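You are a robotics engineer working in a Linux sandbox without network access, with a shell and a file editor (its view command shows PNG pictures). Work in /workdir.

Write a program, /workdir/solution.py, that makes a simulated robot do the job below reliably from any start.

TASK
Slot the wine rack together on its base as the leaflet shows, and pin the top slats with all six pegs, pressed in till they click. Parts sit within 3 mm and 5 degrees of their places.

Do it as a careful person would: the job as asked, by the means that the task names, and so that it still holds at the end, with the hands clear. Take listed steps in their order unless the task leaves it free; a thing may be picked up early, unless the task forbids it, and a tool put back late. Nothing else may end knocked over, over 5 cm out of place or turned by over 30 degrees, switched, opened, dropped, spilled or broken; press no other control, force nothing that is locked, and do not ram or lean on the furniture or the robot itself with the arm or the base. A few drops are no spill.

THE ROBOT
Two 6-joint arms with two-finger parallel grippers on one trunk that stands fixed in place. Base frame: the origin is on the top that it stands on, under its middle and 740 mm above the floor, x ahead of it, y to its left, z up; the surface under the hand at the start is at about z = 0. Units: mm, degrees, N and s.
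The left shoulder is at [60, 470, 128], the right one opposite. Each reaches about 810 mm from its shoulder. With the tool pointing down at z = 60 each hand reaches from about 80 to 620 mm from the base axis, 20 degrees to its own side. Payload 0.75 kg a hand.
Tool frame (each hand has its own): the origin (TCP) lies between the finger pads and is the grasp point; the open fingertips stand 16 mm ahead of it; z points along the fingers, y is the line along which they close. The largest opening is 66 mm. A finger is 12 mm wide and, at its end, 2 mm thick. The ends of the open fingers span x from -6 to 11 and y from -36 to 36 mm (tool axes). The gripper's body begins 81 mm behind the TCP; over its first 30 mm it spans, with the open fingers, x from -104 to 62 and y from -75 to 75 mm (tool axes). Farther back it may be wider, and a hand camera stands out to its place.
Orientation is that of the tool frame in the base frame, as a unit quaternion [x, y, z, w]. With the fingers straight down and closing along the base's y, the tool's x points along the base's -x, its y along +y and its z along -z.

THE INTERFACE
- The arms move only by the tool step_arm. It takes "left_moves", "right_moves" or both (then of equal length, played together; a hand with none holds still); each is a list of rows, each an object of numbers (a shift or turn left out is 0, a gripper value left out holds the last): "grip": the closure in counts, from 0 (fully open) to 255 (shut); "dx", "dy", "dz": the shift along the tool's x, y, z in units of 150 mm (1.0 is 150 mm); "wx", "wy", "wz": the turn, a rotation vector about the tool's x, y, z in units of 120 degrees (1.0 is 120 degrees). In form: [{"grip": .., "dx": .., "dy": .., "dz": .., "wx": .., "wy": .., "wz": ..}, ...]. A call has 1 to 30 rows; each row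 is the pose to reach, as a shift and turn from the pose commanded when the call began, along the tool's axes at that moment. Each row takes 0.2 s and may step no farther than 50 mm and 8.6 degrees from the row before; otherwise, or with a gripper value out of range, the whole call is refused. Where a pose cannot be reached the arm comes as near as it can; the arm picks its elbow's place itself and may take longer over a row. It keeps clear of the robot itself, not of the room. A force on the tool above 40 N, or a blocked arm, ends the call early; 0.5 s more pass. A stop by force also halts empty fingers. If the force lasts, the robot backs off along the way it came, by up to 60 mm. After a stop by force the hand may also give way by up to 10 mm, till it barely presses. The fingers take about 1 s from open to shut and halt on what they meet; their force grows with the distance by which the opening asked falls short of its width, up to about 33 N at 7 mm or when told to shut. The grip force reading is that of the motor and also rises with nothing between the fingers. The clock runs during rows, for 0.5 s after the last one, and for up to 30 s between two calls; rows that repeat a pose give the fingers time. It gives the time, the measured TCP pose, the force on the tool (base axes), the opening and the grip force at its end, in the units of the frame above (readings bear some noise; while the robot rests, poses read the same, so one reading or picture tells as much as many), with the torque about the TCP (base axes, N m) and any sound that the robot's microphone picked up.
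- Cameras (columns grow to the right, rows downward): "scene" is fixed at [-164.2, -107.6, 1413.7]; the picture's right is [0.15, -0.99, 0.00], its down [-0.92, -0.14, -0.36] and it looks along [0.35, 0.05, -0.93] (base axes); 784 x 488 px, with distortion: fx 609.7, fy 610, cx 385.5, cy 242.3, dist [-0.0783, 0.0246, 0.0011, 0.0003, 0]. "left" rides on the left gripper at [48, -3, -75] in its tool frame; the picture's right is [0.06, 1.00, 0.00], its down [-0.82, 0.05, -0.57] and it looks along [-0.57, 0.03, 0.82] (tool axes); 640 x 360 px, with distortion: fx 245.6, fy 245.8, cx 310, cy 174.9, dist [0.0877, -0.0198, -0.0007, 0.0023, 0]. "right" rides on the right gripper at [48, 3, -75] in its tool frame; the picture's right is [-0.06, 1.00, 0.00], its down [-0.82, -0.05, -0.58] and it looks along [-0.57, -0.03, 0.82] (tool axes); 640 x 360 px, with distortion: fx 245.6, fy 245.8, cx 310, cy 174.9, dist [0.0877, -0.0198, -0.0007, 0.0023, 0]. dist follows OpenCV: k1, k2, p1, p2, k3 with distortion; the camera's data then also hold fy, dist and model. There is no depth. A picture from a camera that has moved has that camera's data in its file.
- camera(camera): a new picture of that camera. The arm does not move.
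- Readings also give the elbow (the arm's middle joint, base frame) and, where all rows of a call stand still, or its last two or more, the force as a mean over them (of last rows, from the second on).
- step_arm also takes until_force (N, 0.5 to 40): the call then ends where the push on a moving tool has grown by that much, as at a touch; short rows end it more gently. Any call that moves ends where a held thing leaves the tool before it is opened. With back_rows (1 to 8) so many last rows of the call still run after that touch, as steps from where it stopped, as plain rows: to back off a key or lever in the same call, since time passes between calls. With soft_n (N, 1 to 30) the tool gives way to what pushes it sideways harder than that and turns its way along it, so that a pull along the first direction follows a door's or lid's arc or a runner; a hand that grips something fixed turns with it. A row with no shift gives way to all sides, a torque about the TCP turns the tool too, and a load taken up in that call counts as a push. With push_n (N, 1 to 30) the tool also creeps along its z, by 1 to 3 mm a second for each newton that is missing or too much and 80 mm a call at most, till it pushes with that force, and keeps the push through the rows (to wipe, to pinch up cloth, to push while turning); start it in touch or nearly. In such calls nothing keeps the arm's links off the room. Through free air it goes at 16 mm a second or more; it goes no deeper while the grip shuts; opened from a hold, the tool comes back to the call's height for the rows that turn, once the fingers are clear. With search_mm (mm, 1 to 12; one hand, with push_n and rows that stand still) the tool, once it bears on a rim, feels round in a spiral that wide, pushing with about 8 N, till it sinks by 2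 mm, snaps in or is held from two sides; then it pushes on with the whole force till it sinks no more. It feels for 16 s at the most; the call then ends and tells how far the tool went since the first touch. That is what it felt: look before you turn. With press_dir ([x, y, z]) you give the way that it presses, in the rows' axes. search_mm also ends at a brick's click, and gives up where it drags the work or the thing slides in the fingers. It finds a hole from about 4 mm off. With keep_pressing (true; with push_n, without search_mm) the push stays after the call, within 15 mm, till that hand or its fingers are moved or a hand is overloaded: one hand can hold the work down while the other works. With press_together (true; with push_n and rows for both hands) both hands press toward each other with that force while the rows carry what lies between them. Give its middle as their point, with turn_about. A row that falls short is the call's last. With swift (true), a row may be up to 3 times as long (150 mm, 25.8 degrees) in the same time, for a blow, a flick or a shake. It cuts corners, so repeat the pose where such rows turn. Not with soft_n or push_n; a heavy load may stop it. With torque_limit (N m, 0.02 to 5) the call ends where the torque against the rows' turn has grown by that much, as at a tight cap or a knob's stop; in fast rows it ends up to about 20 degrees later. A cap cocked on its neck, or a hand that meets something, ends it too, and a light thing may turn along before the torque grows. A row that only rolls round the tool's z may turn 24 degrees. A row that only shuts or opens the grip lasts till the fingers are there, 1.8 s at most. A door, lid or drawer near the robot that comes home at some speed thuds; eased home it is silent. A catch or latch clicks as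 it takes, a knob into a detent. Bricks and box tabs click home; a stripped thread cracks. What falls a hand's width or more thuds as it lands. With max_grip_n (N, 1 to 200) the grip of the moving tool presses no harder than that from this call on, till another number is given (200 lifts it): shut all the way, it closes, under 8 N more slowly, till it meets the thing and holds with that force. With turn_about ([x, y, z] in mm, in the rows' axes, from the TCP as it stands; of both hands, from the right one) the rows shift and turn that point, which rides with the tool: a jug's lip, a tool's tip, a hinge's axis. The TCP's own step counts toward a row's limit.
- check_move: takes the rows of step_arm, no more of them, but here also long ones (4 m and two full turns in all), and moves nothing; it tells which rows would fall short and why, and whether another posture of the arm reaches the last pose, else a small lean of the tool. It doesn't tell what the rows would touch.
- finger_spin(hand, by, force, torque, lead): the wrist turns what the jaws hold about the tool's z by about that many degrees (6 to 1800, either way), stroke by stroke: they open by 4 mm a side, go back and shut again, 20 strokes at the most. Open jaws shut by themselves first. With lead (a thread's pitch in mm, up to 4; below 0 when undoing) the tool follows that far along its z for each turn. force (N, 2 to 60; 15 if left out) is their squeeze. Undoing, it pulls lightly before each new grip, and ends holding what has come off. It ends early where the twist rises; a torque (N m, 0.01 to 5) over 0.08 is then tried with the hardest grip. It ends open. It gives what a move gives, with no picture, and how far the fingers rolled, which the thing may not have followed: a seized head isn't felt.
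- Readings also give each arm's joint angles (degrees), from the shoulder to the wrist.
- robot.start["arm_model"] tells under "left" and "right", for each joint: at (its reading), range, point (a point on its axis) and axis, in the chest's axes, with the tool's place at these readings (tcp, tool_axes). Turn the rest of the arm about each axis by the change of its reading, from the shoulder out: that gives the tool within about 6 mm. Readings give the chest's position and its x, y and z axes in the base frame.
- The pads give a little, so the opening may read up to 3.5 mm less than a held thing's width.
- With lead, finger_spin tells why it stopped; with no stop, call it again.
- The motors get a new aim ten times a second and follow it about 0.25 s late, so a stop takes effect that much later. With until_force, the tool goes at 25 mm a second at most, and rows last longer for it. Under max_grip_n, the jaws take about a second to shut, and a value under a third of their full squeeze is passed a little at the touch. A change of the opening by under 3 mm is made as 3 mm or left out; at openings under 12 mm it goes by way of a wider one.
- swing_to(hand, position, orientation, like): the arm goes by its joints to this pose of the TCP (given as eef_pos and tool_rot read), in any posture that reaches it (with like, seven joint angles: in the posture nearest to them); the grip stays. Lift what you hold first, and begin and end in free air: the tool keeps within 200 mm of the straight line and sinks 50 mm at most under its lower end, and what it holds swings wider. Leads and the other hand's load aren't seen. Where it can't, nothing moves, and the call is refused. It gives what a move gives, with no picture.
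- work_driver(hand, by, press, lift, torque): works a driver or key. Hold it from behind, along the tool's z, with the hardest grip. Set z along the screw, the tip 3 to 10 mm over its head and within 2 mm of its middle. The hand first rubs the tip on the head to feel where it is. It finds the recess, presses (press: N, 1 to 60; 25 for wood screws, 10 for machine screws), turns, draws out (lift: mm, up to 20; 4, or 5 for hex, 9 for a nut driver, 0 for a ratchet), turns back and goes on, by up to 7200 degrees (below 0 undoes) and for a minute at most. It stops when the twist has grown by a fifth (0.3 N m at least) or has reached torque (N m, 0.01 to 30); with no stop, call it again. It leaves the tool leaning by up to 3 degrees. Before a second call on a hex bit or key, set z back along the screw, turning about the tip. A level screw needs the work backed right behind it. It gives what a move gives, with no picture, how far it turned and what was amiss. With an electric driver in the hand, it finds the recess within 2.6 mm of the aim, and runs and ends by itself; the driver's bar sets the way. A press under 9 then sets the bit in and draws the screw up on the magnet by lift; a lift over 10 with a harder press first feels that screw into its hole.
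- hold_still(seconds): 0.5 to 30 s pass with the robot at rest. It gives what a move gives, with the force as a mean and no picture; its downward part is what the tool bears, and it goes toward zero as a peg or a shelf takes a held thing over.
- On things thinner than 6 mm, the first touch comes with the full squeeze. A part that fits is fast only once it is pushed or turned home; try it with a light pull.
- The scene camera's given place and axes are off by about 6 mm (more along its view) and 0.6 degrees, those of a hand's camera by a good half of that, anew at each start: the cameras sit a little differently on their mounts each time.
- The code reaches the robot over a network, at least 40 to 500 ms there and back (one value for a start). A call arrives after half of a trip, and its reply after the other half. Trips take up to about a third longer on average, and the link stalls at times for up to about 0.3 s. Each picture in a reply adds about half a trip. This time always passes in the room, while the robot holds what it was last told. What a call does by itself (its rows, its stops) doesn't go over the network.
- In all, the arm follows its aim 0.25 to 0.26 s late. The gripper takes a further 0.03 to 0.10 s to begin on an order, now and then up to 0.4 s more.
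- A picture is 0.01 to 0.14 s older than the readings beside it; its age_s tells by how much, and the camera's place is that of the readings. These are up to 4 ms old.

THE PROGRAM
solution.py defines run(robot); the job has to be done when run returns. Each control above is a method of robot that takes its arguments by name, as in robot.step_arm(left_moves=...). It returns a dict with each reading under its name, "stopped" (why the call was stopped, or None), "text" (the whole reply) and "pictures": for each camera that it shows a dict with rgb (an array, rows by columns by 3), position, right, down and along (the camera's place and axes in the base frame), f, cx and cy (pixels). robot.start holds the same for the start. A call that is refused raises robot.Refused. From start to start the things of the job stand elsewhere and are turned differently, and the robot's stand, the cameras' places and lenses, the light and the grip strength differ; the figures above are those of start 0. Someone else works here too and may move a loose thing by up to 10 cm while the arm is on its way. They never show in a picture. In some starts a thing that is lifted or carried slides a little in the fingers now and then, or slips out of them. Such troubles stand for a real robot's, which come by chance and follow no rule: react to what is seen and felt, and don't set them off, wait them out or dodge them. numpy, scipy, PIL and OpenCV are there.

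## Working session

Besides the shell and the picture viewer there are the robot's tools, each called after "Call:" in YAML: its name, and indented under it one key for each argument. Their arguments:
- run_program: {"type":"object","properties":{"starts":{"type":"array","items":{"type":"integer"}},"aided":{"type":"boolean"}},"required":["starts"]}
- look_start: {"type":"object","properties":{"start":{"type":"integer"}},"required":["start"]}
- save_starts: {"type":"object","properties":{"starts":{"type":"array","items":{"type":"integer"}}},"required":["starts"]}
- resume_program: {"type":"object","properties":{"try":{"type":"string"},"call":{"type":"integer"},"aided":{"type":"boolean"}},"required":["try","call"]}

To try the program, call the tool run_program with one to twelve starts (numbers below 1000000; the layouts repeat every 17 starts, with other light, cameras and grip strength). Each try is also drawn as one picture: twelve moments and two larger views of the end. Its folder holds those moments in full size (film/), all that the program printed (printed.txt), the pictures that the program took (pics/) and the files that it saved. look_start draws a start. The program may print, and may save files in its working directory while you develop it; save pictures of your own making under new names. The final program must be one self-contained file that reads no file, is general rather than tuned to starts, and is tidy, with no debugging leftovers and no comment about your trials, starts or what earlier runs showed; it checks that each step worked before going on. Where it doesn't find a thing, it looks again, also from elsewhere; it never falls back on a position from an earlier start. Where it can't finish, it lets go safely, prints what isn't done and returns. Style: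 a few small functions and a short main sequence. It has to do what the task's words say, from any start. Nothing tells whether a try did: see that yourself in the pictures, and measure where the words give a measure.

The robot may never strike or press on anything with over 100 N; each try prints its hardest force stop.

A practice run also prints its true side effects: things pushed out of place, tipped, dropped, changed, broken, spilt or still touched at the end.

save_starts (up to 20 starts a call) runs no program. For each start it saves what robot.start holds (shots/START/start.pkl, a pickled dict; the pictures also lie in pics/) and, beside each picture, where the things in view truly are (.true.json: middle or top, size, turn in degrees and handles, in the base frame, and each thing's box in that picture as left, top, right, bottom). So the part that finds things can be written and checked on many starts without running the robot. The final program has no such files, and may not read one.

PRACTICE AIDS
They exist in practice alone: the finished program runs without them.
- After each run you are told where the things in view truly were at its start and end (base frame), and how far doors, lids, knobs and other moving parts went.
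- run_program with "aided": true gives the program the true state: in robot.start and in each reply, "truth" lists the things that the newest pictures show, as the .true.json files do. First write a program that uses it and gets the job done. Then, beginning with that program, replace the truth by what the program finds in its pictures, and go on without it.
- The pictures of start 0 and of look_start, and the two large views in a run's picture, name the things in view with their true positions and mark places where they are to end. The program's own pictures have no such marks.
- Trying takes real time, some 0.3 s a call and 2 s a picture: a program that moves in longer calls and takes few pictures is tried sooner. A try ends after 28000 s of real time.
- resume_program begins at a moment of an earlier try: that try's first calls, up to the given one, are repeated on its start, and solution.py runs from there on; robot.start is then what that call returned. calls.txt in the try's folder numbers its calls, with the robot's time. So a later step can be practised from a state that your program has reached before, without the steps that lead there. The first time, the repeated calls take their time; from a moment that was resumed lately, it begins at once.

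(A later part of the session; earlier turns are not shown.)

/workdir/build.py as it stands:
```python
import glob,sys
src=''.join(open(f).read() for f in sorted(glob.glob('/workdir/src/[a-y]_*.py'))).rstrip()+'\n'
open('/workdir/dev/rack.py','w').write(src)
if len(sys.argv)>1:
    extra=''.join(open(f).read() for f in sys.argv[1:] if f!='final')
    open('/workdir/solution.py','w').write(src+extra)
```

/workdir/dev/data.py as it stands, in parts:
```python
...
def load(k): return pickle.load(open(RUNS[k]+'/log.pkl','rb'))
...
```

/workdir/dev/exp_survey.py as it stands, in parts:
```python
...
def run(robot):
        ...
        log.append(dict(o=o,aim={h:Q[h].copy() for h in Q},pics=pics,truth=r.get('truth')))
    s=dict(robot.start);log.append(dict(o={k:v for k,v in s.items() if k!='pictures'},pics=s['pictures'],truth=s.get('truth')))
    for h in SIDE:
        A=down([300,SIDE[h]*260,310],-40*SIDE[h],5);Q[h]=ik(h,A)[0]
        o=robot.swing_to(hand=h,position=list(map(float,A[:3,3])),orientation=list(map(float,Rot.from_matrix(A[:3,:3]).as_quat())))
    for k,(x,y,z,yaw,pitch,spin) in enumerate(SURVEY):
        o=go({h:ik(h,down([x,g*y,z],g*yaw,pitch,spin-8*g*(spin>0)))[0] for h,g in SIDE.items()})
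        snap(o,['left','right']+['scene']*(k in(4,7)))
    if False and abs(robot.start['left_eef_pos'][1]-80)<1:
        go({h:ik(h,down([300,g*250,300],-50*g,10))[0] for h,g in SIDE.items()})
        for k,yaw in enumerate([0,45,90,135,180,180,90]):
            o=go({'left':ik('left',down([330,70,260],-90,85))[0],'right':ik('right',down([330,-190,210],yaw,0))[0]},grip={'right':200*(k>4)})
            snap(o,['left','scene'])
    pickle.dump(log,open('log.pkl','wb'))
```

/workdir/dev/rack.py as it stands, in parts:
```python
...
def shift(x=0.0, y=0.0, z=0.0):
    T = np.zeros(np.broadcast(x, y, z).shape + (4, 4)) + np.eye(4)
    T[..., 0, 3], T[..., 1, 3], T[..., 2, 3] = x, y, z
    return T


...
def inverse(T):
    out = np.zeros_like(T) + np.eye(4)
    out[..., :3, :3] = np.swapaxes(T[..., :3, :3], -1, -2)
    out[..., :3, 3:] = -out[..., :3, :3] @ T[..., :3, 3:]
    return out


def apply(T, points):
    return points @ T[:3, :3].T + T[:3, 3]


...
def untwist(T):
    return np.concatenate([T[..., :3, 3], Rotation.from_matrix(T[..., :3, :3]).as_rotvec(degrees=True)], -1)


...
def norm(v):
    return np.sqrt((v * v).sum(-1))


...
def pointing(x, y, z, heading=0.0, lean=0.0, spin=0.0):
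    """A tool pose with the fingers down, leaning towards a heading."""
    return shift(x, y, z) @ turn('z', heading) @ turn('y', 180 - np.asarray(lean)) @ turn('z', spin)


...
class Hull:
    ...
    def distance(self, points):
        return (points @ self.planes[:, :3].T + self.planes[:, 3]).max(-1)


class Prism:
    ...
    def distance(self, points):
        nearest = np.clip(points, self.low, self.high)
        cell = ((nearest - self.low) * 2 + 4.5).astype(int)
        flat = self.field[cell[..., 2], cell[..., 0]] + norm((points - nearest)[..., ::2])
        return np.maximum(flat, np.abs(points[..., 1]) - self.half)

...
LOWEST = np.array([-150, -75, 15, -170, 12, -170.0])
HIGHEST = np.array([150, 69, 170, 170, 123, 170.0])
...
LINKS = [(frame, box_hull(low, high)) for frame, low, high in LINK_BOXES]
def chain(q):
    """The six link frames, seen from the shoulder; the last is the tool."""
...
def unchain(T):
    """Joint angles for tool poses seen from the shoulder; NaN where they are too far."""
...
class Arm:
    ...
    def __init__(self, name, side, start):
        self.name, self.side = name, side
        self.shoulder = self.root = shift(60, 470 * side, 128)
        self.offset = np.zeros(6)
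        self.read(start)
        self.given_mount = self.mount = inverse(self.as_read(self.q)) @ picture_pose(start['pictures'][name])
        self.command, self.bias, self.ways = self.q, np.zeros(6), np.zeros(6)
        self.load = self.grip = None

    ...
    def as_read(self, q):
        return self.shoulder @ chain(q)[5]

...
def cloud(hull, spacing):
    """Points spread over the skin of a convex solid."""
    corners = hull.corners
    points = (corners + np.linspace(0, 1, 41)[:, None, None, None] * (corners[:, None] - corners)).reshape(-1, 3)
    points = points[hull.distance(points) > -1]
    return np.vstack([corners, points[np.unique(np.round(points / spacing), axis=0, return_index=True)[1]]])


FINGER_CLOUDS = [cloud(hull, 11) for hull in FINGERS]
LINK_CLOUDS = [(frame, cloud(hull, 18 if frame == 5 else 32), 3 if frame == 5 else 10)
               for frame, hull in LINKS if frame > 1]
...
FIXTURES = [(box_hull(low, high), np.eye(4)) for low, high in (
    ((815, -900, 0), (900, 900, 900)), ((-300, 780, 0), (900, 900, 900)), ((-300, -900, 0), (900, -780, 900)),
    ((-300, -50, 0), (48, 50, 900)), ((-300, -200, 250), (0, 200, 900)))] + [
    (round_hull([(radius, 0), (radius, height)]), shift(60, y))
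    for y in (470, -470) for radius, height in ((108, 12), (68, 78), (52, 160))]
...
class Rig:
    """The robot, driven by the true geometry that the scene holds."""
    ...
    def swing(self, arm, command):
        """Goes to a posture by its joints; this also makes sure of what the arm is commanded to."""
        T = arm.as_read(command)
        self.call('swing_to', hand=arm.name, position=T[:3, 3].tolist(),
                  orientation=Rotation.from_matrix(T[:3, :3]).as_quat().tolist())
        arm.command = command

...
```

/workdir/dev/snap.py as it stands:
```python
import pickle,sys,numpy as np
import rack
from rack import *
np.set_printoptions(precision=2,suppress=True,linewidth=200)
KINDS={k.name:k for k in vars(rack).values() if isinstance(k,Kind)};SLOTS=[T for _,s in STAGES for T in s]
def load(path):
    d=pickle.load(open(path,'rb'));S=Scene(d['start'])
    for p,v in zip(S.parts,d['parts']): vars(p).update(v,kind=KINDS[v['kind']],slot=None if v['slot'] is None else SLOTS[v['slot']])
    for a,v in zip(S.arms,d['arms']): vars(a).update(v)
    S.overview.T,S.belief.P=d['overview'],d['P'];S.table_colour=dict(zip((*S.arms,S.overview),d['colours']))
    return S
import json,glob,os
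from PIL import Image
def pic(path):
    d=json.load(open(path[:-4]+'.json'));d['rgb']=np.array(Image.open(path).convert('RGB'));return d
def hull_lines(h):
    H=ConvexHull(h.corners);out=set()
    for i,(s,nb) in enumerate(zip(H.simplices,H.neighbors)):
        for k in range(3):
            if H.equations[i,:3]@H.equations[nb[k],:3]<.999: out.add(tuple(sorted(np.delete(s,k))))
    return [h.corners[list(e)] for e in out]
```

```bash
cd /workdir; awk '{n=substr($1,2)+0} n>=158 && n<=164' runs/018_start45/log.txt | cut -c1-160; sed -n 158,164p runs/018_start45/calls.txt; cat runs/018_start45/printed.txt | tail; cat > dev/w1.py <<'E'
from rp import *
import sys
for d in sorted(glob.glob('/workdir/runs/018*')):
    D=pickle.load(open(d+'/data.pkl','rb'));W={}
    for r in D:
        for k,a in enumerate(r['arms']):
            if a['load']: W.setdefault((a['load'][0],k),[]).append(a['w'])
    print(d[-2:],' '.join('%s%d %.1f-%.1f'%(*k,min(v),np.median(v)) for k,v in sorted(W.items())))
E
cd dev; python3 w1.py
```

```text
[158 306s]   look l:0.78 s:0.81 | 
[159 310s]   straight l d [  0.5 -20.  -43.3] err [ 0.3 -0.1  0.8] [-0.1 -0.  -0.1] F [-3.5 10.8  0.6] CONTACT
[160 311s]   grip l 0 -> 14.3
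[161 313s]   straight l d [ 0.  0. 30.] err [ 1.2 -1.   5.1] [-0.4 -0.4  0.2] F [-2.8  7.7 -2.5] 
[161 313s] PRINT Trying again: the notched board is not in the hand
[162 314s]   grip l 16.4 -> 17.1
[163 317s]   straight l d [-0.5 19.5 44.6] err [ 0.1  0.3 -1.4] [ 0.2 -0.  -0.2] F [  3.7 -10.7   0.9] 
[164 322s]   travel l [270.8 445.6 311.1] err [ 1.1  0.4 -0.4]
158 307.1 s camera
159 309.6 s step_arm
160 311.0 s step_arm
161 313.0 s step_arm
162 314.4 s step_arm
163 316.6 s step_arm
164 322.0 s step_arm
[161] Trying again: the notched board is not in the hand
calls 713 clock 1317.1 cpu 86
home n2 d3 d4 n5 r6 r7 r8 r9 s10 s11 s12 p14 p15 p16 p17 p18 p19
34 d0 14.3-14.3 d1 14.3-14.3 n1 14.3-14.3 p0 14.3-14.3 p1 14.3-14.3 r0 14.3-14.3 s0 39.1-39.1 s1 39.1-39.1
36 d0 14.4-14.4 d1 14.4-14.4 n0 14.4-14.4 n1 14.4-14.4 p0 14.4-14.4 p1 6.1-14.4 r0 14.0-14.0 s0 39.2-39.2 s1 39.2-39.2
37 d1 14.4-14.4 n1 14.4-14.4 p0 14.4-14.4 p1 14.4-14.4 r0 14.2-14.2 s0 39.1-39.1 s1 39.1-39.1
38 d0 14.3-14.3 d1 14.3-14.3 n0 14.3-14.3 n1 14.3-14.3 p1 14.3-14.3 r0 14.3-14.3 s0 39.2-39.2 s1 39.2-39.2
39 d0 14.3-14.3 d1 14.6-14.6 n0 14.3-14.3 n1 14.3-14.3 p0 37.5-37.5 p1 6.5-14.3 r0 14.3-14.3
40 d1 14.4-14.4 n1 14.4-14.4 p0 9.9-9.9 p1 14.1-14.4 r0 14.1-14.1 s0 39.0-39.0 s1 39.0-39.0
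41 d0 14.3-14.3 d1 14.3-14.3 n0 14.3-14.3 n1 14.3-14.3 p0 14.3-14.3 p1 14.3-14.3 r0 14.2-14.2 s0 39.1-39.1 s1 39.1-39.1
42 n0 14.4-14.4 p0 14.4-14.4 r0 14.4-14.4
43 d0 14.4-14.4 d1 14.4-14.4 n0 14.4-14.4 n1 14.4-14.4 p0 14.4-14.4 p1 6.5-14.4 r0 14.0-14.0 s0 39.2-39.2 s1 39.2-39.2
44 d0 14.4-14.4 d1 14.4-14.4 n1 14.4-14.4 p0 14.2-14.4 p1 14.2-14.4 r0 14.2-14.2 s0 39.2-39.2 s1 39.2-39.2
45 d0 14.3-14.3 d1 14.3-14.3 n0 7.4-14.3 n1 14.3-14.3 p0 14.3-14.3 p1 14.3-14.3 r0 14.3-14.3 s0 39.1-39.1 s1 39.1-39.1
46 d0 14.4-14.4 d1 14.4-14.4 n0 14.4-14.4 n1 14.4-14.4 p0 14.4-14.4 p1 14.4-14.4 r0 14.0-14.0 s0 39.2-39.2 s1 39.2-39.2
```

```bash
cd /workdir; cat > dev/exp_self.py <<'E'


def run(robot):
    import pickle
    rig = Rig(robot); random = np.random.default_rng(int(abs(robot.start['left_eef_pos'][0]) * 10)); out = []
    for arm in rig.arms:
        rig.swing(arm, unchain(inverse(arm.shoulder) @ pointing(380, 470 * arm.side, 250, 0, 5)))
    while len(out) < 260:
        arm = rig.arms[len(out) % 2]
        az, z = np.radians(random.uniform(-110, 50)) * arm.side, random.choice([15, 30, 60, 100, 200])
        r = np.arange(330, 60, -15.0)
        lean = random.uniform(0, 60) * random.uniform(0, 1)
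        T = pointing(60 + r * np.cos(az), 470 * arm.side + r * np.sin(az), z, random.uniform(0, 360), lean, random.uniform(0, 360))
        q = unchain(inverse(arm.shoulder) @ T)
        ok = np.all((q > LOWEST) & (q < HIGHEST), 1) & (np.abs(q - q[0]).max(1) < 90)
        n = np.argmin(np.r_[ok, False])
        if n < 6:
            continue
        rows = np.vstack([np.linspace(arm.command, q[0], 9)[1:], q[1:n]])
        steps = untwist(inverse(arm.as_read(arm.command)) @ arm.as_read(rows)) / np.repeat([150, 120], 3)
        try:
            reply = robot.check_move(**{arm.name + '_moves': [dict(zip(('dx', 'dy', 'dz', 'wx', 'wy', 'wz'), s)) for s in steps.tolist()]})
            out.append((arm.name, rows, reply['text']))
        except robot.Refused as e:
            out.append((arm.name, rows, 'REFUSED %s' % e))
    print({k: v for k, v in reply.items() if k != 'pictures'})
    pickle.dump(out, open('self.pkl', 'wb'))
E
python3 build.py dev/exp_self.py
```

```text
(no output)
```

Call:
run_program:
  starts: [1,2]
  aided: true

```text
start 1: the program ran to its end; ended at 98 s after 262 calls; force stops 0; side effects: none; picture: runs/019_start1/film.png
truly, at the start (base frame, mm): wine rack base middle [370.0, 142.0, 18.0], turned -88.0 degrees; scalloped rail middle [236.0, 435.0, 28.0], turned -90.0 degrees; scalloped rail middle [275.0, 420.0, 28.0], turned -90.0 degrees; notched side board middle [149.0, -32.0, 38.0], turned -84.0 degrees; notched side board middle [237.0, -75.0, 38.0], turned -79.0 degrees; scalloped rail middle [432.0, 405.0, 28.0], turned 101.0 degrees; scalloped rail middle [346.0, 416.0, 28.0], turned -76.0 degrees; drilled side board middle [331.0, -76.0, 38.0], turned -98.0 degrees; drilled side board middle [398.0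, -96.0, 38.0], turned -104.0 degrees; top slat middle [177.0, 273.0, 6.0], turned -84.0 degrees; top slat middle [512.0, 491.0, 6.0], turned 87.0 degrees; top slat middle [336.0, -287.0, 6.0], turned 167.0 degrees; oak peg middle [245.0, 222.0, 6.0], turned -153.0 degrees; oak peg middle [628.0, 50.0, 6.0], turned -124.0 degrees; oak peg middle [507.0, 27.0, 6.0], turned 80.0 degrees; oak peg middle [610.0, 6.0, 6.0], turned -56.0 degrees
truly, at the end (base frame, mm): wine rack base middle [370.0, 142.0, 18.0], turned -88.0 degrees; scalloped rail middle [236.0, 435.0, 28.0], turned -90.0 degrees; scalloped rail middle [275.0, 420.0, 28.0], turned -90.0 degrees; notched side board middle [149.0, -32.0, 38.0], turned -84.0 degrees; notched side board middle [237.0, -75.0, 38.0], turned -79.0 degrees; scalloped rail middle [432.0, 405.0, 28.0], turned 101.0 degrees; scalloped rail middle [346.0, 416.0, 28.0], turned -76.0 degrees; drilled side board middle [331.0, -76.0, 38.0], turned -98.0 degrees; drilled side board middle [398.0, -96.0, 38.0], turned -104.0 degrees; top slat middle [177.0, 273.0, 6.0], turned -84.0 degrees; top slat middle [512.0, 491.0, 6.0], turned 87.0 degrees; top slat middle [336.0, -287.0, 6.0], turned 167.0 degrees; oak peg middle [245.0, 222.0, 6.0], turned -153.0 degrees; oak peg middle [628.0, 50.0, 6.0], turned -124.0 degrees; oak peg middle [507.0, 27.0, 6.0], turned 80.0 degrees; oak peg middle [610.0, 6.0, 6.0], turned -56.0 degrees
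by 11.0 mm and 0.0 degrees; no clear posture reaches the last pose from here)", 'right hand would fall short': "row 21, 22, 23, 24, 25 (row 21: the arm would meet the robot's body; short by 11.0 mm and 0.0 degrees; no clear posture reaches the last pose from here)", 'truth': [{'name': 'wine rack base', 'centre': [370.0, 142.0, 18.0], 'size': [225.0, 170.0, 36.0], 'yaw': -88.0, 'tilt': 0, 'foot_top_z': [0.0, 36.0]}, {'name': 'scalloped rail', 'centre': [236.0, 435.0, 28.0], 'size': [250.0, 15.0, 56.0], 'yaw': -90.0, 'tilt': 0, 'foot_top_z': [0.0, 56.0]}, {'name': 'scalloped rail', 'centre': [275.0, 420.0, 28.0], 'size': [250.0, 15.0, 56.0], 'yaw': -90.0, 'tilt': 0, 'foot_top_z': [0.0, 56.0]}, {'name': 'notched side board', 'centre': [149.0, -32.0, 38.0], 'size': [170.0, 15.0, 76.0], 'yaw': -84.0, 'tilt': 0, 'foot_top_z': [0.0, 76.0]}, {'name': 'notched side board', 'centre': [237.0, -75.0, 38.0], 'size': [170.0, 15.0, 76.0], 'yaw': -79.0, 'tilt': 0, 'foot_top_z': [0.0, 76.0]}, {'name': 'scalloped rail', 'centre': [432.0, 405.0, 28.0], 'size': [250.0, 15.0, 56.0], 'yaw': 101.0, 'tilt': 0, 'foot_top_z': [0.0, 56.0]}, {'name': 'scalloped rail', 'centre': [346.0, 416.0, 28.0], 'size': [250.0, 15.0, 56.0], 'yaw': -76.0, 'tilt': 0, 'foot_top_z': [0.0, 56.0]}, {'name': 'drilled side board', 'centre': [331.0, -76.0, 38.0], 'size': [170.0, 15.0, 76.0], 'yaw': -98.0, 'tilt': 0, 'foot_top_z': [0.0, 76.0]}, {'name': 'drilled side board', 'centre': [398.0, -96.0, 38.0], 'size': [170.0, 15.0, 76.0], 'yaw': -104.0, 'tilt': 0, 'foot_top_z': [0.0, 76.0]}, {'name': 'top slat', 'centre': [177.0, 273.0, 6.0], 'size': [250.0, 40.0, 12.0], 'yaw': -84.0, 'tilt': 0, 'foot_top_z': [0.0, 12.0]}, {'name': 'top slat', 'centre': [512.0, 491.0, 6.0], 'size': [250.0, 40.0, 12.0], 'yaw': 87.0, 'tilt': 0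, 'foot_top_z': [0.0, 12.0]}, {'name': 'top slat', 'centre': [336.0, -287.0, 6.0], 'size': [250.0, 40.0, 12.0], 'yaw': 167.0, 'tilt': 0, 'foot_top_z': [0.0, 12.0]}, {'name': 'oak peg', 'centre': [245.0, 222.0, 6.0], 'size': [16.0, 16.0, 38.0], 'yaw': -153.0, 'tilt': 80, 'foot_top_z': [-6.0, 19.0]}, {'name': 'oak peg', 'centre': [628.0, 50.0, 6.0], 'size': [16.0, 16.0, 38.0], 'yaw': -124.0, 'tilt': 80, 'foot_top_z': [-6.0, 19.0]}, {'name': 'oak peg', 'centre': [507.0, 27.0, 6.0], 'size': [16.0, 16.0, 38.0], 'yaw': 80.0, 'tilt': 80, 'foot_top_z': [-6.0, 19.0]}, {'name': 'oak peg', 'centre': [610.0, 6.0, 6.0], 'size': [16.0, 16.0, 38.0], 'yaw': -56.0, 'tilt': 80, 'foot_top_z': [-6.0, 19.0]}]}

start 2: the program ran to its end; ended at 94 s after 262 calls; force stops 0; side effects: none; picture: runs/019_start2/film.png
truly, at the start (base frame, mm): wine rack base middle [360.0, 68.0, 18.0], turned -98.0 degrees; scalloped rail middle [104.0, 320.0, 28.0], turned -168.0 degrees; scalloped rail middle [270.0, 395.0, 28.0], turned -94.0 degrees; notched side board middle [193.0, -167.0, 38.0], turned -99.0 degrees; notched side board middle [281.0, -167.0, 38.0], turned -95.0 degrees; scalloped rail middle [337.0, 386.0, 28.0], turned -94.0 degrees; scalloped rail middle [418.0, 417.0, 28.0], turned 104.0 degrees; drilled side board middle [347.0, -156.0, 38.0], turned -97.0 degrees; drilled side board middle [400.0, -160.0, 38.0], turned -90.0 degrees; top slat middle [121.0, 142.0, 6.0], turned -111.0 degrees; top slat middle [502.0, 390.0, 6.0], turned -93.0 degrees; top slat middle [337.0, -394.0, 6.0], turned 133.0 degrees; oak peg middle [480.0, -307.0, 6.0], turned 78.0 degrees; oak peg middle [557.0, -211.0, 6.0], turned 95.0 degrees; oak peg middle [491.0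, -32.0, 6.0], turned 160.0 degrees; oak peg middle [513.0, 122.0, 6.0], turned 25.0 degrees
truly, at the end (base frame, mm): wine rack base middle [360.0, 68.0, 18.0], turned -98.0 degrees; scalloped rail middle [104.0, 320.0, 28.0], turned -168.0 degrees; scalloped rail middle [270.0, 395.0, 28.0], turned -94.0 degrees; notched side board middle [193.0, -167.0, 38.0], turned -99.0 degrees; notched side board middle [281.0, -167.0, 38.0], turned -95.0 degrees; scalloped rail middle [337.0, 386.0, 28.0], turned -94.0 degrees; scalloped rail middle [418.0, 417.0, 28.0], turned 104.0 degrees; drilled side board middle [347.0, -156.0, 38.0], turned -97.0 degrees; drilled side board middle [400.0, -160.0, 38.0], turned -90.0 degrees; top slat middle [121.0, 142.0, 6.0], turned -111.0 degrees; top slat middle [502.0, 390.0, 6.0], turned -93.0 degrees; top slat middle [337.0, -394.0, 6.0], turned 133.0 degrees; oak peg middle [480.0, -307.0, 6.0], turned 78.0 degrees; oak peg middle [557.0, -211.0, 6.0], turned 95.0 degrees; oak peg middle [491.0, -32.0, 6.0], turned 160.0 degrees; oak peg middle [476.0, -239.0, 6.0], turned 5.0 degrees
18.0 mm and 0.0 degrees; no clear posture reaches the last pose from here)", 'right hand would fall short': "row 22, 23, 24, 25 (row 22: the arm would meet the robot's body; short by 18.0 mm and 0.0 degrees; no clear posture reaches the last pose from here)", 'truth': [{'name': 'wine rack base', 'centre': [360.0, 68.0, 18.0], 'size': [225.0, 170.0, 36.0], 'yaw': -98.0, 'tilt': 0, 'foot_top_z': [0.0, 36.0]}, {'name': 'scalloped rail', 'centre': [104.0, 320.0, 28.0], 'size': [250.0, 15.0, 56.0], 'yaw': -168.0, 'tilt': 0, 'foot_top_z': [0.0, 56.0]}, {'name': 'scalloped rail', 'centre': [270.0, 395.0, 28.0], 'size': [250.0, 15.0, 56.0], 'yaw': -94.0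, 'tilt': 0, 'foot_top_z': [0.0, 56.0]}, {'name': 'notched side board', 'centre': [193.0, -167.0, 38.0], 'size': [170.0, 15.0, 76.0], 'yaw': -99.0, 'tilt': 0, 'foot_top_z': [0.0, 76.0]}, {'name': 'notched side board', 'centre': [281.0, -167.0, 38.0], 'size': [170.0, 15.0, 76.0], 'yaw': -95.0, 'tilt': 0, 'foot_top_z': [0.0, 76.0]}, {'name': 'scalloped rail', 'centre': [337.0, 386.0, 28.0], 'size': [250.0, 15.0, 56.0], 'yaw': -94.0, 'tilt': 0, 'foot_top_z': [0.0, 56.0]}, {'name': 'scalloped rail', 'centre': [418.0, 417.0, 28.0], 'size': [250.0, 15.0, 56.0], 'yaw': 104.0, 'tilt': 0, 'foot_top_z': [0.0, 56.0]}, {'name': 'drilled side board', 'centre': [347.0, -156.0, 38.0], 'size': [170.0, 15.0, 76.0], 'yaw': -97.0, 'tilt': 0, 'foot_top_z': [0.0, 76.0]}, {'name': 'drilled side board', 'centre': [400.0, -160.0, 38.0], 'size': [170.0, 15.0, 76.0], 'yaw': -90.0, 'tilt': 0, 'foot_top_z': [0.0, 76.0]}, {'name': 'top slat', 'centre': [121.0, 142.0, 6.0], 'size': [250.0, 40.0, 12.0], 'yaw': -111.0, 'tilt': 0, 'foot_top_z': [0.0, 12.0]}, {'name': 'top slat', 'centre': [502.0, 390.0, 6.0], 'size': [250.0, 40.0, 12.0], 'yaw': -93.0, 'tilt': 0, 'foot_top_z': [0.0, 12.0]}, {'name': 'top slat', 'centre': [337.0, -394.0, 6.0], 'size': [250.0, 40.0, 12.0], 'yaw': 133.0, 'tilt': 0, 'foot_top_z': [0.0, 12.0]}, {'name': 'oak peg', 'centre': [480.0, -307.0, 6.0], 'size': [16.0, 16.0, 38.0], 'yaw': 78.0, 'tilt': 80, 'foot_top_z': [-6.0, 19.0]}, {'name': 'oak peg', 'centre': [557.0, -211.0, 6.0], 'size': [16.0, 16.0, 38.0], 'yaw': 95.0, 'tilt': 80, 'foot_top_z': [-6.0, 19.0]}, {'name': 'oak peg', 'centre': [491.0, -32.0, 6.0], 'size': [16.0, 16.0, 38.0], 'yaw': 160.0, 'tilt': 80, 'foot_top_z': [-6.0, 19.0]}, {'name': 'oak peg', 'centre': [513.0, 122.0, 6.0], 'size': [16.0, 16.0, 38.0], 'yaw': 25.0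, 'tilt': 80, 'foot_top_z': [-6.0, 19.0]}]}
```

```bash
cd /workdir/dev; cat > g1.py <<'E'
from rp import *
import re,collections
D=sum([pickle.load(open(f'/workdir/runs/019_start{k}/self.pkl','rb')) for k in (1,2)],[])
C=collections.Counter();B=[];G=[]
for nm,rows,text in D:
    m=re.search(r'\(row (\d+): ([^;]*); short by ([\d.]+)',text)
    if not m: C[text[:40]]+=1;G.append(rows[-1]);continue
    k=int(m[1]);C[(m[2],k<=8)]+=1
    if 'body' in m[2] and k>8: B.append((rows[k-2],rows[k-1],float(m[3])))
    elif k<=8: print(nm,m[0],rows[k-1])
print(C)
pickle.dump((B,G),open('/tmp/self.pkl','wb'))
def gaps(q):
    F=[shift(0,0,128)@f for f in chain(q)]
    pieces=[('f',np.vstack([apply(F[5]@shift(0,s*33),c) for c,s in zip(FINGER_CLOUDS,(1,-1))]))]+[('L%d'%k,apply(F[fr],cloud(h,12))) for k,(fr,h) in enumerate(LINKS) if fr>3]
    sol=[('b%d'%k,h,np.eye(4)) for k,(h,_) in enumerate(FIXTURES[5:8])]+[('l%d'%k,h,F[fr]) for k,(fr,h) in enumerate(LINKS) if fr<2]
    return sorted((round(float(h.distance(apply(inverse(T),P)).min())),n,s) for n,P in pieces for s,h,T in sol)[:2],F[5][:3,3]
for a,b,s in B[:60]:
    g,p=gaps(a);print(g,'|',gaps(b)[0][0],s,'r %.0f z %.0f'%(norm(p[:2]),p[2]))
E
python3 g1.py | cut -c1-200
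```

```text
right (row 7: joint 6 at its end (1 is at the shoulder); short by 21.0 [ 87.    5.2 121.9  -3.9  49.6 -99.1]
right (row 6: joint 6 at its end (1 is at the shoulder); short by 17.0 [  82.1    1.4   92.5   -7.    97.6 -118. ]
right (row 8: joint 6 at its end (1 is at the shoulder); short by 2.0 [  15.3   13.8  107.7  -10.5   75.7 -169.4]
right (row 7: joint 6 at its end (1 is at the shoulder); short by 19.0 [  91.    -2.5  114.5    0.5   65.8 -106.4]
right (row 7: joint 6 at its end (1 is at the shoulder); short by 13.0 [  79.1   -5.5  100.6   -0.2   85.1 -126.5]
left (row 8: joint 6 at its end (1 is at the shoulder); short by 7.0 [-47.4  11.8 118.9  -1.6  54.4 144.4]
left (row 8: joint 6 at its end (1 is at the shoulder); short by 4.0 [  44.9  -30.5  135.1   -9.5   31.1 -144.1]
left (row 7: joint 6 at its end (1 is at the shoulder); short by 5.0 [-42.    0.4 114.4  23.2  70.3 146.4]
right (row 8: joint 6 at its end (1 is at the shoulder); short by 6.0 [  48.4  -14.5  112.8   12.2   68.  -143.3]
left (row 8: joint 6 at its end (1 is at the shoulder); short by 4.0 [  38.5  -10.7  108.    -8.3   74.7 -141.7]
left (row 8: joint 6 at its end (1 is at the shoulder); short by 3.0 [-22.9  -5.2 101.7   7.3  84.  161.7]
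right (row 6: joint 6 at its end (1 is at the shoulder); short by 16.0 [  79.     0.8  118.7    6.1   56.  -126. ]
right (row 6: joint 6 at its end (1 is at the shoulder); short by 14.0 [  69.4   -9.4  119.8   -5.5   57.  -111.2]
left (row 6: joint 6 at its end (1 is at the shoulder); short by 14.0 [-68.6 -14.9 110.4  -4.5  70.4 118.9]
right (row 6: joint 6 at its end (1 is at the shoulder); short by 16.0 [  71.4   -5.4   99.3    4.    86.9 -122. ]
right (row 8: joint 6 at its end (1 is at the shoulder); short by 13.0 [  73.2    0.   115.3    0.8   65.1 -118.4]
left (row 7: joint 6 at its end (1 is at the shoulder); short by 13.0 [-68.3   2.4  92.2  -2.7  97.7 118.3]
left (row 8: the arm would meet the robot's body; short by 60.0 [-103.1   33.1   93.1   -3.    93.1  -24.3]
left (row 7: joint 6 at its end (1 is at the shoulder); short by 8.0 [-52.8   0.7 118.3  -0.8  58.5 134.1]
left (row 6: joint 6 at its end (1 is at the shoulder); short by 16.0 [-68.9   0.7 107.    1.6  76.8 115.7]
right (row 8: joint 6 at its end (1 is at the shoulder); short by 23.0 [101.   15.  121.4 -36.1  58.7 -66.5]
right (row 7: joint 6 at its end (1 is at the shoulder); short by 17.0 [  72.8   11.6  108.4   21.6   77.7 -123.6]
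right (row 8: joint 6 at its end (1 is at the shoulder); short by 21.0 [ 96.3   7.4 121.4  -0.3  51.7 -94.6]
left (row 7: joint 6 at its end (1 is at the shoulder); short by 21.0 [-99.4   3.5  91.6   8.2  99.2  99.6]
right (row 7: joint 6 at its end (1 is at the shoulder); short by 22.0 [100.7   4.9 122.3 -40.4  64.5 -63.2]
left (row 7: joint 6 at its end (1 is at the shoulder); short by 10.0 [-55.4   6.6 119.9  -7.4  53.1 139.6]
right (row 6: joint 6 at its end (1 is at the shoulder); short by 18.0 [  94.     3.6  121.4  -28.7   55.7 -106.5]
left (row 7: joint 6 at its end (1 is at the shoulder); short by 8.0 [-61.2   4.9 118.8  -0.1  55.7 142.6]
right (row 8: joint 6 at its end (1 is at the shoulder); short by 5.0 [  41.     3.   111.9   -5.4   70.4 -151.5]
left (row 7: joint 6 at its end (1 is at the shoulder); short by 17.0 [-82.5  16.7  94.4 -10.3  97.3 121.2]
right (row 6: joint 6 at its end (1 is at the shoulder); short by 17.0 [  68.4   -2.2  110.4   -0.7   71.6 -112.2]
left (row 8: joint 6 at its end (1 is at the shoulder); short by 7.0 [-56.8  -6.5 102.9   0.   81.8 135.3]
left (row 7: joint 6 at its end (1 is at the shoulder); short by 11.0 [-63.9   1.8 116.9   4.   60.7 130.4]
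right (row 7: joint 6 at its end (1 is at the shoulder); short by 11.0 [  60.9   18.1   94.5   16.8   98.8 -137.6]
left (row 8: joint 6 at its end (1 is at the shoulder); short by 7.0 [-42.1  -0.5  99.9 -24.1  91.1 144. ]
left (row 7: joint 6 at its end (1 is at the shoulder); short by 19.0 [-94.2   1.  117.9   2.7  59.1 112.7]
right (row 8: joint 6 at its end (1 is at the shoulder); short by 7.0 [  56.2   13.   106.6   29.4   85.4 -154.1]
left (row 6: joint 6 at its end (1 is at the shoulder); short by 15.0 [-65.3  -3.1 111.4  -0.2  70.  120.7]
right (row 7: joint 6 at its end (1 is at the shoulder); short by 18.0 [  72.3   16.    96.8   17.6   95.6 -111.9]
left (row 7: joint 6 at its end (1 is at the shoulder); short by 6.0 [-39.5   5.2 106.4  10.6  79.1 139.5]
left (row 8: joint 6 at its end (1 is at the shoulder); short by 16.0 [-91.5   8.1 117.5  25.8  64.6  94.9]
left (row 8: joint 6 at its end (1 is at the shoulder); short by 7.0 [  37.8   19.8  100.4    4.9   85.9 -145.2]
left (row 7: joint 6 at its end (1 is at the shoulder); short by 6.0 [  45.4   -7.4  102.8   -5.2   82.  -139.4]
left (row 8: joint 6 at its end (1 is at the shoulder); short by 15.0 [-79.6   3.4 111.3  -3.   71.2 113.2]
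left (row 6: the arm can't take that pose from this posture; short by 17.0 [-87.1  -4.7 140.4 108.   38.   47.1]
left (row 7: joint 6 at its end (1 is at the shoulder); short by 13.0 [-71.7  -5.1 100.1  -0.9  85.8 115.8]
right (row 8: joint 6 at its end (1 is at the shoulder); short by 11.0 [  67.6    4.5  128.5   27.9   44.2 -135.6]
right (row 8: the arm would meet the robot's body; short by 63.0 [107.8  14.  116.2  -8.3  58.9  10.5]
left (row 7: joint 6 at its end (1 is at the shoulder); short by 8.0 [-54.    3.4 120.9   0.3  52.3 147.5]
right (row 7: joint 6 at its end (1 is at the shoulder); short by 10.0 [  55.4    6.   120.6   -0.4   51.6 -128.4]
right (row 8: joint 6 at its end (1 is at the shoulder); short by 11.0 [  58.4   24.8  107.8   27.8   77.1 -141.1]
left (row 8: joint 6 at its end (1 is at the shoulder); short by 3.0 [ -28.6    3.8  138.7  -56.3   32.2 -168.2]
right (row 8: joint 6 at its end (1 is at the shoulder); short by 5.0 [  39.7   -1.7  117.4   -0.4   61.9 -143.4]
left (row 8: joint 6 at its end (1 is at the shoulder); short by 7.0 [  46.9    9.8  121.8   -4.2   49.9 -149. ]
left (row 8: joint 6 at its end (1 is at the shoulder); short by 23.0 [-102.7   12.5  117.9   -2.    56.    96.7]
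right (row 7: the arm would meet the robot's body; short by 35.0 [ 98.   30.9  94.  -20.4  95.8 -10.4]
left (row 8: joint 6 at its end (1 is at the shoulder); short by 9.0 [-60.6   1.9 113.1  -3.3  68.5 131.5]
left (row 7: joint 6 at its end (1 is at the shoulder); short by 12.0 [-82.3  -8.5 134.1 -24.4  33.6 134.5]
left (row 6: joint 6 at its end (1 is at the shoulder); short by 14.0 [-70.4  -4.2 127.5  -8.   40.4 123. ]
right (row 8: joint 6 at its end (1 is at the shoulder); short by 5.0 [  43.3    4.9  117.9   -0.2   59.4 -157.6]
left (row 7: joint 6 at its end (1 is at the shoulder); short by 19.0 [-79.8  16.7 104.7 -10.4  78.2 116.3]
left (row 8: joint 6 at its end (1 is at the shoulder); short by 5.0 [-44.3  -3.9 120.8 -11.5  57.4 151.9]
right (row 7: joint 6 at its end (1 is at the shoulder); short by 11.0 [  77.5   -4.5   99.5    1.9   86.8 -129.3]
right (row 7: joint 6 at its end (1 is at the shoulder); short by 11.0 [  66.7    4.9  106.     3.9   78.9 -129.2]
left (row 7: joint 6 at its end (1 is at the shoulder); short by 16.0 [-75.8  16.3  94.   -4.5  96.9 115.5]
Counter({("the arm would meet the robot's body", False): 364, 'every row is in reach': 91, ('joint 6 at its end (1 is at the shoulder)', True): 61, ("the arm would meet the robot's body", True): 3, ("
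[(-11, 'L9', 'l0'), (-3, 'L9', 'b2')] | (-13, 'L9', 'b2') 4.0 r 150 z 60
[(31, 'f', 'b0'), (37, 'L7', 'b1')] | (18, 'f', 'b0') 5.0 r 180 z 30
[(26, 'f', 'b0'), (41, 'L7', 'b1')] | (17, 'f', 'b0') 13.0 r 180 z 15
[(18, 'f', 'l0'), (21, 'f', 'b2')] | (4, 'f', 'l0') 9.0 r 135 z 100
[(42, 'f', 'b1'), (43, 'f', 'b0')] | (28, 'f', 'b1') 18.0 r 150 z 60
[(33, 'f', 'b0'), (40, 'L7', 'b1')] | (25, 'L7', 'b1') 11.0 r 195 z 30
[(28, 'f', 'b0'), (48, 'L7', 'b1')] | (21, 'f', 'b0') 13.0 r 195 z 15
[(22, 'L7', 'l0'), (23, 'L7', 'b2')] | (14, 'f', 'l0') 9.0 r 150 z 100
[(13, 'f', 'b0'), (39, 'f', 'b1')] | (11, 'f', 'b0') 16.0 r 150 z 30
[(31, 'f', 'b0'), (32, 'L9', 'l0')] | (21, 'L7', 'l0') 7.0 r 165 z 60
[(32, 'f', 'b0'), (39, 'L7', 'b1')] | (21, 'f', 'b0') 13.0 r 180 z 30
[(-2, 'L9', 'l0'), (3, 'L9', 'b2')] | (-17, 'L9', 'l0') 9.0 r 150 z 15
[(30, 'f', 'b0'), (42, 'L8', 'b1')] | (20, 'f', 'b0') 10.0 r 165 z 30
[(22, 'L8', 'b1'), (26, 'f', 'b0')] | (7, 'L8', 'b1') 8.0 r 150 z 15
[(26, 'L9', 'l0'), (32, 'f', 'b0')] | (11, 'L9', 'l0') 9.0 r 165 z 30
[(27, 'f', 'b0'), (40, 'L7', 'b1')] | (16, 'f', 'b0') 12.0 r 165 z 30
[(34, 'f', 'b0'), (35, 'L7', 'l0')] | (21, 'L7', 'l0') 17.0 r 165 z 60
[(5, 'f', 'b0'), (24, 'L8', 'b1')] | (-3, 'f', 'b0') 18.0 r 135 z 15
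[(21, 'L7', 'l0'), (23, 'L7', 'b2')] | (14, 'f', 'l0') 17.0 r 150 z 100
[(13, 'f', 'l0'), (19, 'L9', 'l0')] | (-2, 'f', 'l0') 9.0 r 135 z 100
[(29, 'L5', 'l0'), (33, 'L5', 'b2')] | (19, 'L5', 'l0') 17.0 r 195 z 15
[(1, 'f', 'l0'), (12, 'L8', 'l0')] | (-13, 'f', 'l0') 9.0 r 105 z 100
[(17, 'f', 'b0'), (30, 'L7', 'b1')] | (6, 'f', 'b0') 17.0 r 165 z 15
[(32, 'f', 'b0'), (42, 'f', 'b1')] | (29, 'L8', 'l0') 12.0 r 150 z 60
[(31, 'f', 'b0'), (45, 'L7', 'b1')] | (22, 'f', 'b0') 13.0 r 195 z 15
[(49, 'f', 'b0'), (50, 'L8', 'b1')] | (36, 'L8', 'b1') 8.0 r 180 z 15
[(25, 'L7', 'l0'), (32, 'f', 'l0')] | (9, 'L7', 'l0') 12.0 r 150 z 60
[(-2, 'L7', 'l0'), (0, 'L7', 'b2')] | (-16, 'L7', 'l0') 16.0 r 150 z 100
[(18, 'f', 'b0'), (21, 'L9', 'l0')] | (7, 'f', 'b0') 7.0 r 135 z 15
[(47, 'f', 'b1'), (49, 'L9', 'b2')] | (33, 'f', 'b1') 9.0 r 135 z 100
[(8, 'f', 'b0'), (37, 'f', 'b1')] | (-4, 'f', 'b0') 18.0 r 150 z 15
[(30, 'L9', 'l0'), (32, 'f', 'b0')] | (15, 'L9', 'l0') 14.0 r 180 z 30
[(4, 'L9', 'l0'), (10, 'L9', 'b2')] | (-11, 'L9', 'l0') 9.0 r 165 z 15
[(20, 'L8', 'b1'), (24, 'f', 'b0')] | (6, 'L8', 'b1') 6.0 r 150 z 15
[(29, 'f', 'b0'), (42, 'L7', 'b1')] | (19, 'f', 'b0') 8.0 r 180 z 30
[(18, 'f', 'b0'), (30, 'L7', 'b1')] | (7, 'f', 'b0') 13.0 r 165 z 15
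[(32, 'f', 'b0'), (45, 'L7', 'b1')] | (21, 'f', 'b0') 7.0 r 180 z 30
[(-7, 'f', 'l0'), (-1, 'f', 'b2')] | (-19, 'f', 'l0') 9.0 r 105 z 100
[(24, 'f', 'b0'), (25, 'L9', 'l0')] | (9, 'L9', 'l0') 16.0 r 180 z 15
[(21, 'L7', 'l0'), (29, 'L7', 'b2')] | (16, 'L7', 'b2') 18.0 r 150 z 100
[(33, 'f', 'b0'), (49, 'L7', 'b1')] | (24, 'f', 'b0') 5.0 r 195 z 15
[(42, 'f', 'b1'), (54, 'f', 'l0')] | (27, 'f', 'b1') 10.0 r 135 z 100
[(18, 'f', 'b0'), (40, 'L7', 'l0')] | (9, 'f', 'b0') 13.0 r 150 z 30
[(42, 'f', 'b1'), (44, 'L7', 'l0')] | (29, 'f', 'b1') 13.0 r 150 z 100
[(6, 'L9', 'l0'), (17, 'L9', 'b2')] | (-7, 'L9', 'l0') 4.0 r 150 z 60
[(25, 'L8', 'b1'), (26, 'f', 'b0')] | (10, 'L8', 'b1') 18.0 r 150 z 15
[(36, 'f', 'b0'), (43, 'L5', 'l0')] | (26, 'f', 'b0') 7.0 r 225 z 15
[(21, 'f', 'b0'), (50, 'L7', 'b1')] | (12, 'f', 'b0') 11.0 r 165 z 30
[(33, 'f', 'b0'), (36, 'L7', 'b1')] | (23, 'f', 'b0') 10.0 r 195 z 30
[(32, 'L7', 'l0'), (39, 'L7', 'b2')] | (17, 'L7', 'l0') 12.0 r 180 z 60
[(17, 'L8', 'l0'), (21, 'L8', 'b2')] | (6, 'L8', 'b2') 4.0 r 135 z 100
[(35, 'L7', 'l0'), (37, 'L9', 'l0')] | (20, 'L7', 'l0') 15.0 r 180 z 60
[(43, 'L5', 'l0'), (45, 'f', 'b0')] | (31, 'L5', 'l0') 4.0 r 195 z 15
[(27, 'L7', 'l0'), (32, 'L7', 'b2')] | (12, 'L7', 'l0') 16.0 r 180 z 60
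[(30, 'f', 'b0'), (33, 'L7', 'b1')] | (20, 'f', 'b0') 12.0 r 180 z 30
[(6, 'f', 'l0'), (16, 'f', 'b1')] | (-7, 'f', 'l0') 14.0 r 105 z 100
[(13, 'f', 'b0'), (33, 'L8', 'b1')] | (1, 'f', 'b0') 8.0 r 150 z 30
[(33, 'f', 'b0'), (44, 'f', 'b1')] | (31, 'L7', 'l0') 10.0 r 165 z 60
[(-5, 'L8', 'l0'), (-2, 'L8', 'b2')] | (-7, 'L8', 'b2') 8.0 r 120 z 100
[(49, 'L8', 'b1'), (50, 'f', 'b0')] | (34, 'L8', 'b1') 9.0 r 195 z 15
```

```bash
cd /workdir/dev; cat > g2.py <<'E'
from rp import *
from scipy.optimize import differential_evolution
B,G=pickle.load(open('/tmp/self.pkl','rb'))
def pts(q):
    F=[shift(0,0,128)@f for f in chain(q)]
    return np.vstack([apply(F[5]@shift(0,s*33),c) for c,s in zip(FINGER_CLOUDS,(1,-1))]+[apply(F[fr],c) for fr,c,e in LINK_CLOUDS if fr>3])
ok=np.array([pts(a) for a,b,s in B]);bad=np.array([pts(b) for a,b,s in B])
def gap(P,x):
    a,h,r,h2=x
    d=np.maximum(np.abs(P[...,:2]).max(-1)-a,P[...,2]-h);e=np.maximum(norm(P[...,:2])-r,P[...,2]-h2)
    return np.minimum(d,e).min(-1)
def gap2(P,x):
    a,h,r,h2=x
    d=np.maximum(norm(P[...,:2])-a,P[...,2]-h);e=np.maximum(norm(P[...,:2])-r,P[...,2]-h2)
    return np.minimum(d,e).min(-1)
for g in (gap,gap2):
    f=lambda x:30*np.maximum(g(bad,x),0).mean()+np.maximum(-g(ok,x),0).mean()
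    r=differential_evolution(f,[(60,180),(10,160),(40,130),(100,250)],maxiter=12,popsize=6,seed=1,polish=False)
    print(r.x,r.fun,np.percentile(g(bad,r.x),[50,90,99,100]),np.percentile(g(ok,r.x),[0,10,50,90]))
im=np.full((600,1200,3),255,np.uint8)
P=ok.reshape(-1,3);P=P[norm(P[:,:2])<220]
for x,y,z in P:
    cv2.circle(im,(int(norm(np.array([x,y]))*2.5),int(590-2*z)),1,(0,0,0),-1)
    if z<70: cv2.circle(im,(int(700+2*x),int(300-1.5*y)),1,(0,0,200) if z<20 else (200,0,0),-1)
cv2.imwrite('/tmp/p.png',im)
E
python3 g2.py
```

```text
[104.3  92.4  49.4 177.2] 6.262316240657926 [-10.8  -3.4   2.3   3.3] [-23.4 -13.8  -2.5   6.7]
[115.4  87.6  47.3 172. ] 2.0717543091587194 [-9. -2.  0.  4.] [-15.6  -6.    0.1   6.9]
```

View /tmp/p.png

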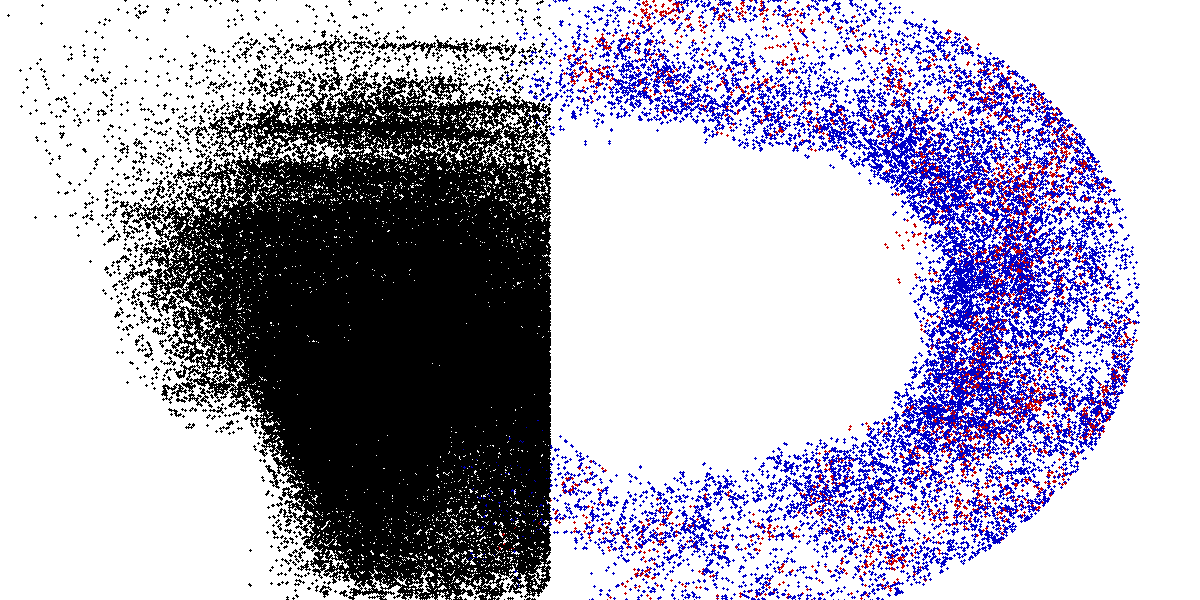

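```bash
cd /workdir; grep -a "CARRY" runs/018_start*/log.txt | grep -a " p[0-9]" | grep -a slot | sed 's/.*start\([0-9]*\).*CARRY \([lr]\).*cost \([0-9.]*\) lean \([0-9\/]*\) .*/\1\2 \3 \4;/' | tr '\n' ' '; echo; echo; for k in r n d s; do echo $k; grep -a "CARRY" runs/018_start*/log.txt | grep -a " $k[0-9]" | grep -a slot | sed 's/.*lean \([0-9]*\).*/\1/' | sort -n | uniq -c | tr '\n' ' ' | sed 's/  */ /g'; echo; done; grep -ac "relay" runs/018_start*/log.txt | tr '\n' ' '; cat dev/seats.py; cd dev; python3 seats.py 018
```

```text
34r 2.5 30/50; 34r 2.7 20/60; 34r 2.8 30/50; 34r 2.7 30/50; 34l 2.6 20/60; 34r 2.8 25/55; 36l 2.6 30/50; 36r 2.6 25/55; 36r 2.6 30/50; 36r 2.7 20/60; 36r 3.3 15/65; 36l 2.6 25/55; 37r 2.5 30/50; 37r 2.6 25/55; 37r 2.6 30/50; 37l 2.6 30/50; 37r 2.7 20/60; 37l 2.6 30/50; 38r 2.5 30/50; 38r 2.6 35/45; 38r 2.6 30/50; 38r 3.3 10/70; 38r 6.0 0/80; 40r 2.6 30/50; 40r 2.9 15/65; 40r 3.4 0/80; 40r 5.2 50/30; 40r 2.5 30/50; 40r 2.7 30/50; 41r 2.6 30/50; 41r 2.8 35/45; 41r 2.9 35/45; 41l 3.3 0/80; 41r 3.6 5/75; 41l 2.7 20/60; 43r 2.6 25/55; 43r 2.6 35/45; 43r 2.8 20/60; 43l 2.6 25/55; 43l 2.7 25/55; 43l 2.8 30/50; 44r 2.5 30/50; 44l 2.5 30/50; 44r 2.5 30/50; 44l 2.6 35/45; 44l 2.8 20/60; 44r 2.6 30/50; 45l 2.5 30/50; 45r 2.5 30/50; 45r 2.7 25/55; 45r 2.7 15/65; 45r 3.5 15/65; 45r 4.0 20/60; 46l 2.6 30/50; 46r 2.6 25/55; 46l 2.7 25/55; 46r 2.7 25/55; 46l 2.7 30/50; 46l 2.8 25/55; 

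r
 12 0 22 10 11 20 4 30 
n
 7 0 7 10 3 20 10 30 2 50 
d
 11 10 7 20 1 30 3 40 2 50 
s
 1 10 13 20 11 30 5 40 
runs/018_start34/log.txt:6 runs/018_start36/log.txt:5 runs/018_start37/log.txt:3 runs/018_start38/log.txt:6 runs/018_start39/log.txt:3 runs/018_start40/log.txt:17 runs/018_start41/log.txt:3 runs/018_start42/log.txt:1 runs/018_start43/log.txt:6 runs/018_start44/log.txt:7 runs/018_start45/log.txt:3 runs/018_start46/log.txt:7 import sys,re,glob,numpy as np
for f in sorted(glob.glob('/workdir/runs/%s*/log.txt'%sys.argv[1])):
    out=[];cur=None;contact=False
    for l in open(f):
        if 'CARRY' in l:
            w=l.split();cur=[w[4]+'@'+w[0][1:],[]] if ' slot ' in l else None;contact=False
            if cur: out.append(cur)
        elif 'CONTACT' in l: contact=True
        elif 'grip' in l: contact=False
        elif 'look' in l and contact and cur and 'feet' in l:
            v=np.array(l.split('feet [')[1].split(']')[0].split(),float).reshape(-1,3);cur[1].append('%.0f'%v[:,2].max());contact=False
    print(f.split('/')[-2][4:],' '.join('%s:%s'%(n if len(z)!=1 else n.split('@')[0],'/'.join(z)) for n,z in out if z and (len(z)>1 or n[0]=='p')))
start34 p14:17 p19:17 p17:14 p18:18 p16@596:26/18 p15:18
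start36 n2@170:6/7/7 n2@227:7/8/8 n2@284:4/0 p19:16 p15:15 p14:16 p16:17 p18:14 p17:17
start37 r8@68:7/0 n5@160:3/6/0 r6@215:4/1 r7@254:3/-0 p14:16 p19:17 p15:16 p18:16 p16:16 p17:16
start38 n5@145:7/1 d2@326:2/6/6 p14:16 p16:17 p19:16 p18:18 p15@666:31/35/36
start39 d4@242:2/-0
start40 n3@136:7/7/0 n4@191:3/6/0 d5@303:4/2/0 d2@356:6/0 p15:17 p17:17 p14:15 p19:16 p16:17
start41 d3@206:2/0 p15:15 p17:18 p16@504:26/17 p14:15 p18:18 p19:18
start42 r6@174:23/22/21
start43 d5@219:3/1 s12@358:2/1 p14:14 p18:13 p17:17 p19:13 p15:16 p16:16
start44 p14:16 p18:14 p17:14 p19:16 p15:14 p16:16
start45 n2@181:5/2 p15:16 p14:13 p19:16 p17:17 p18:13 p16:18
start46 n3@149:5/-0 r9@219:2/2/0 r8@265:6/0 d2@303:6/0 p14:16 p15:14 p18:16 p16:16 p17:17 p19:16
```

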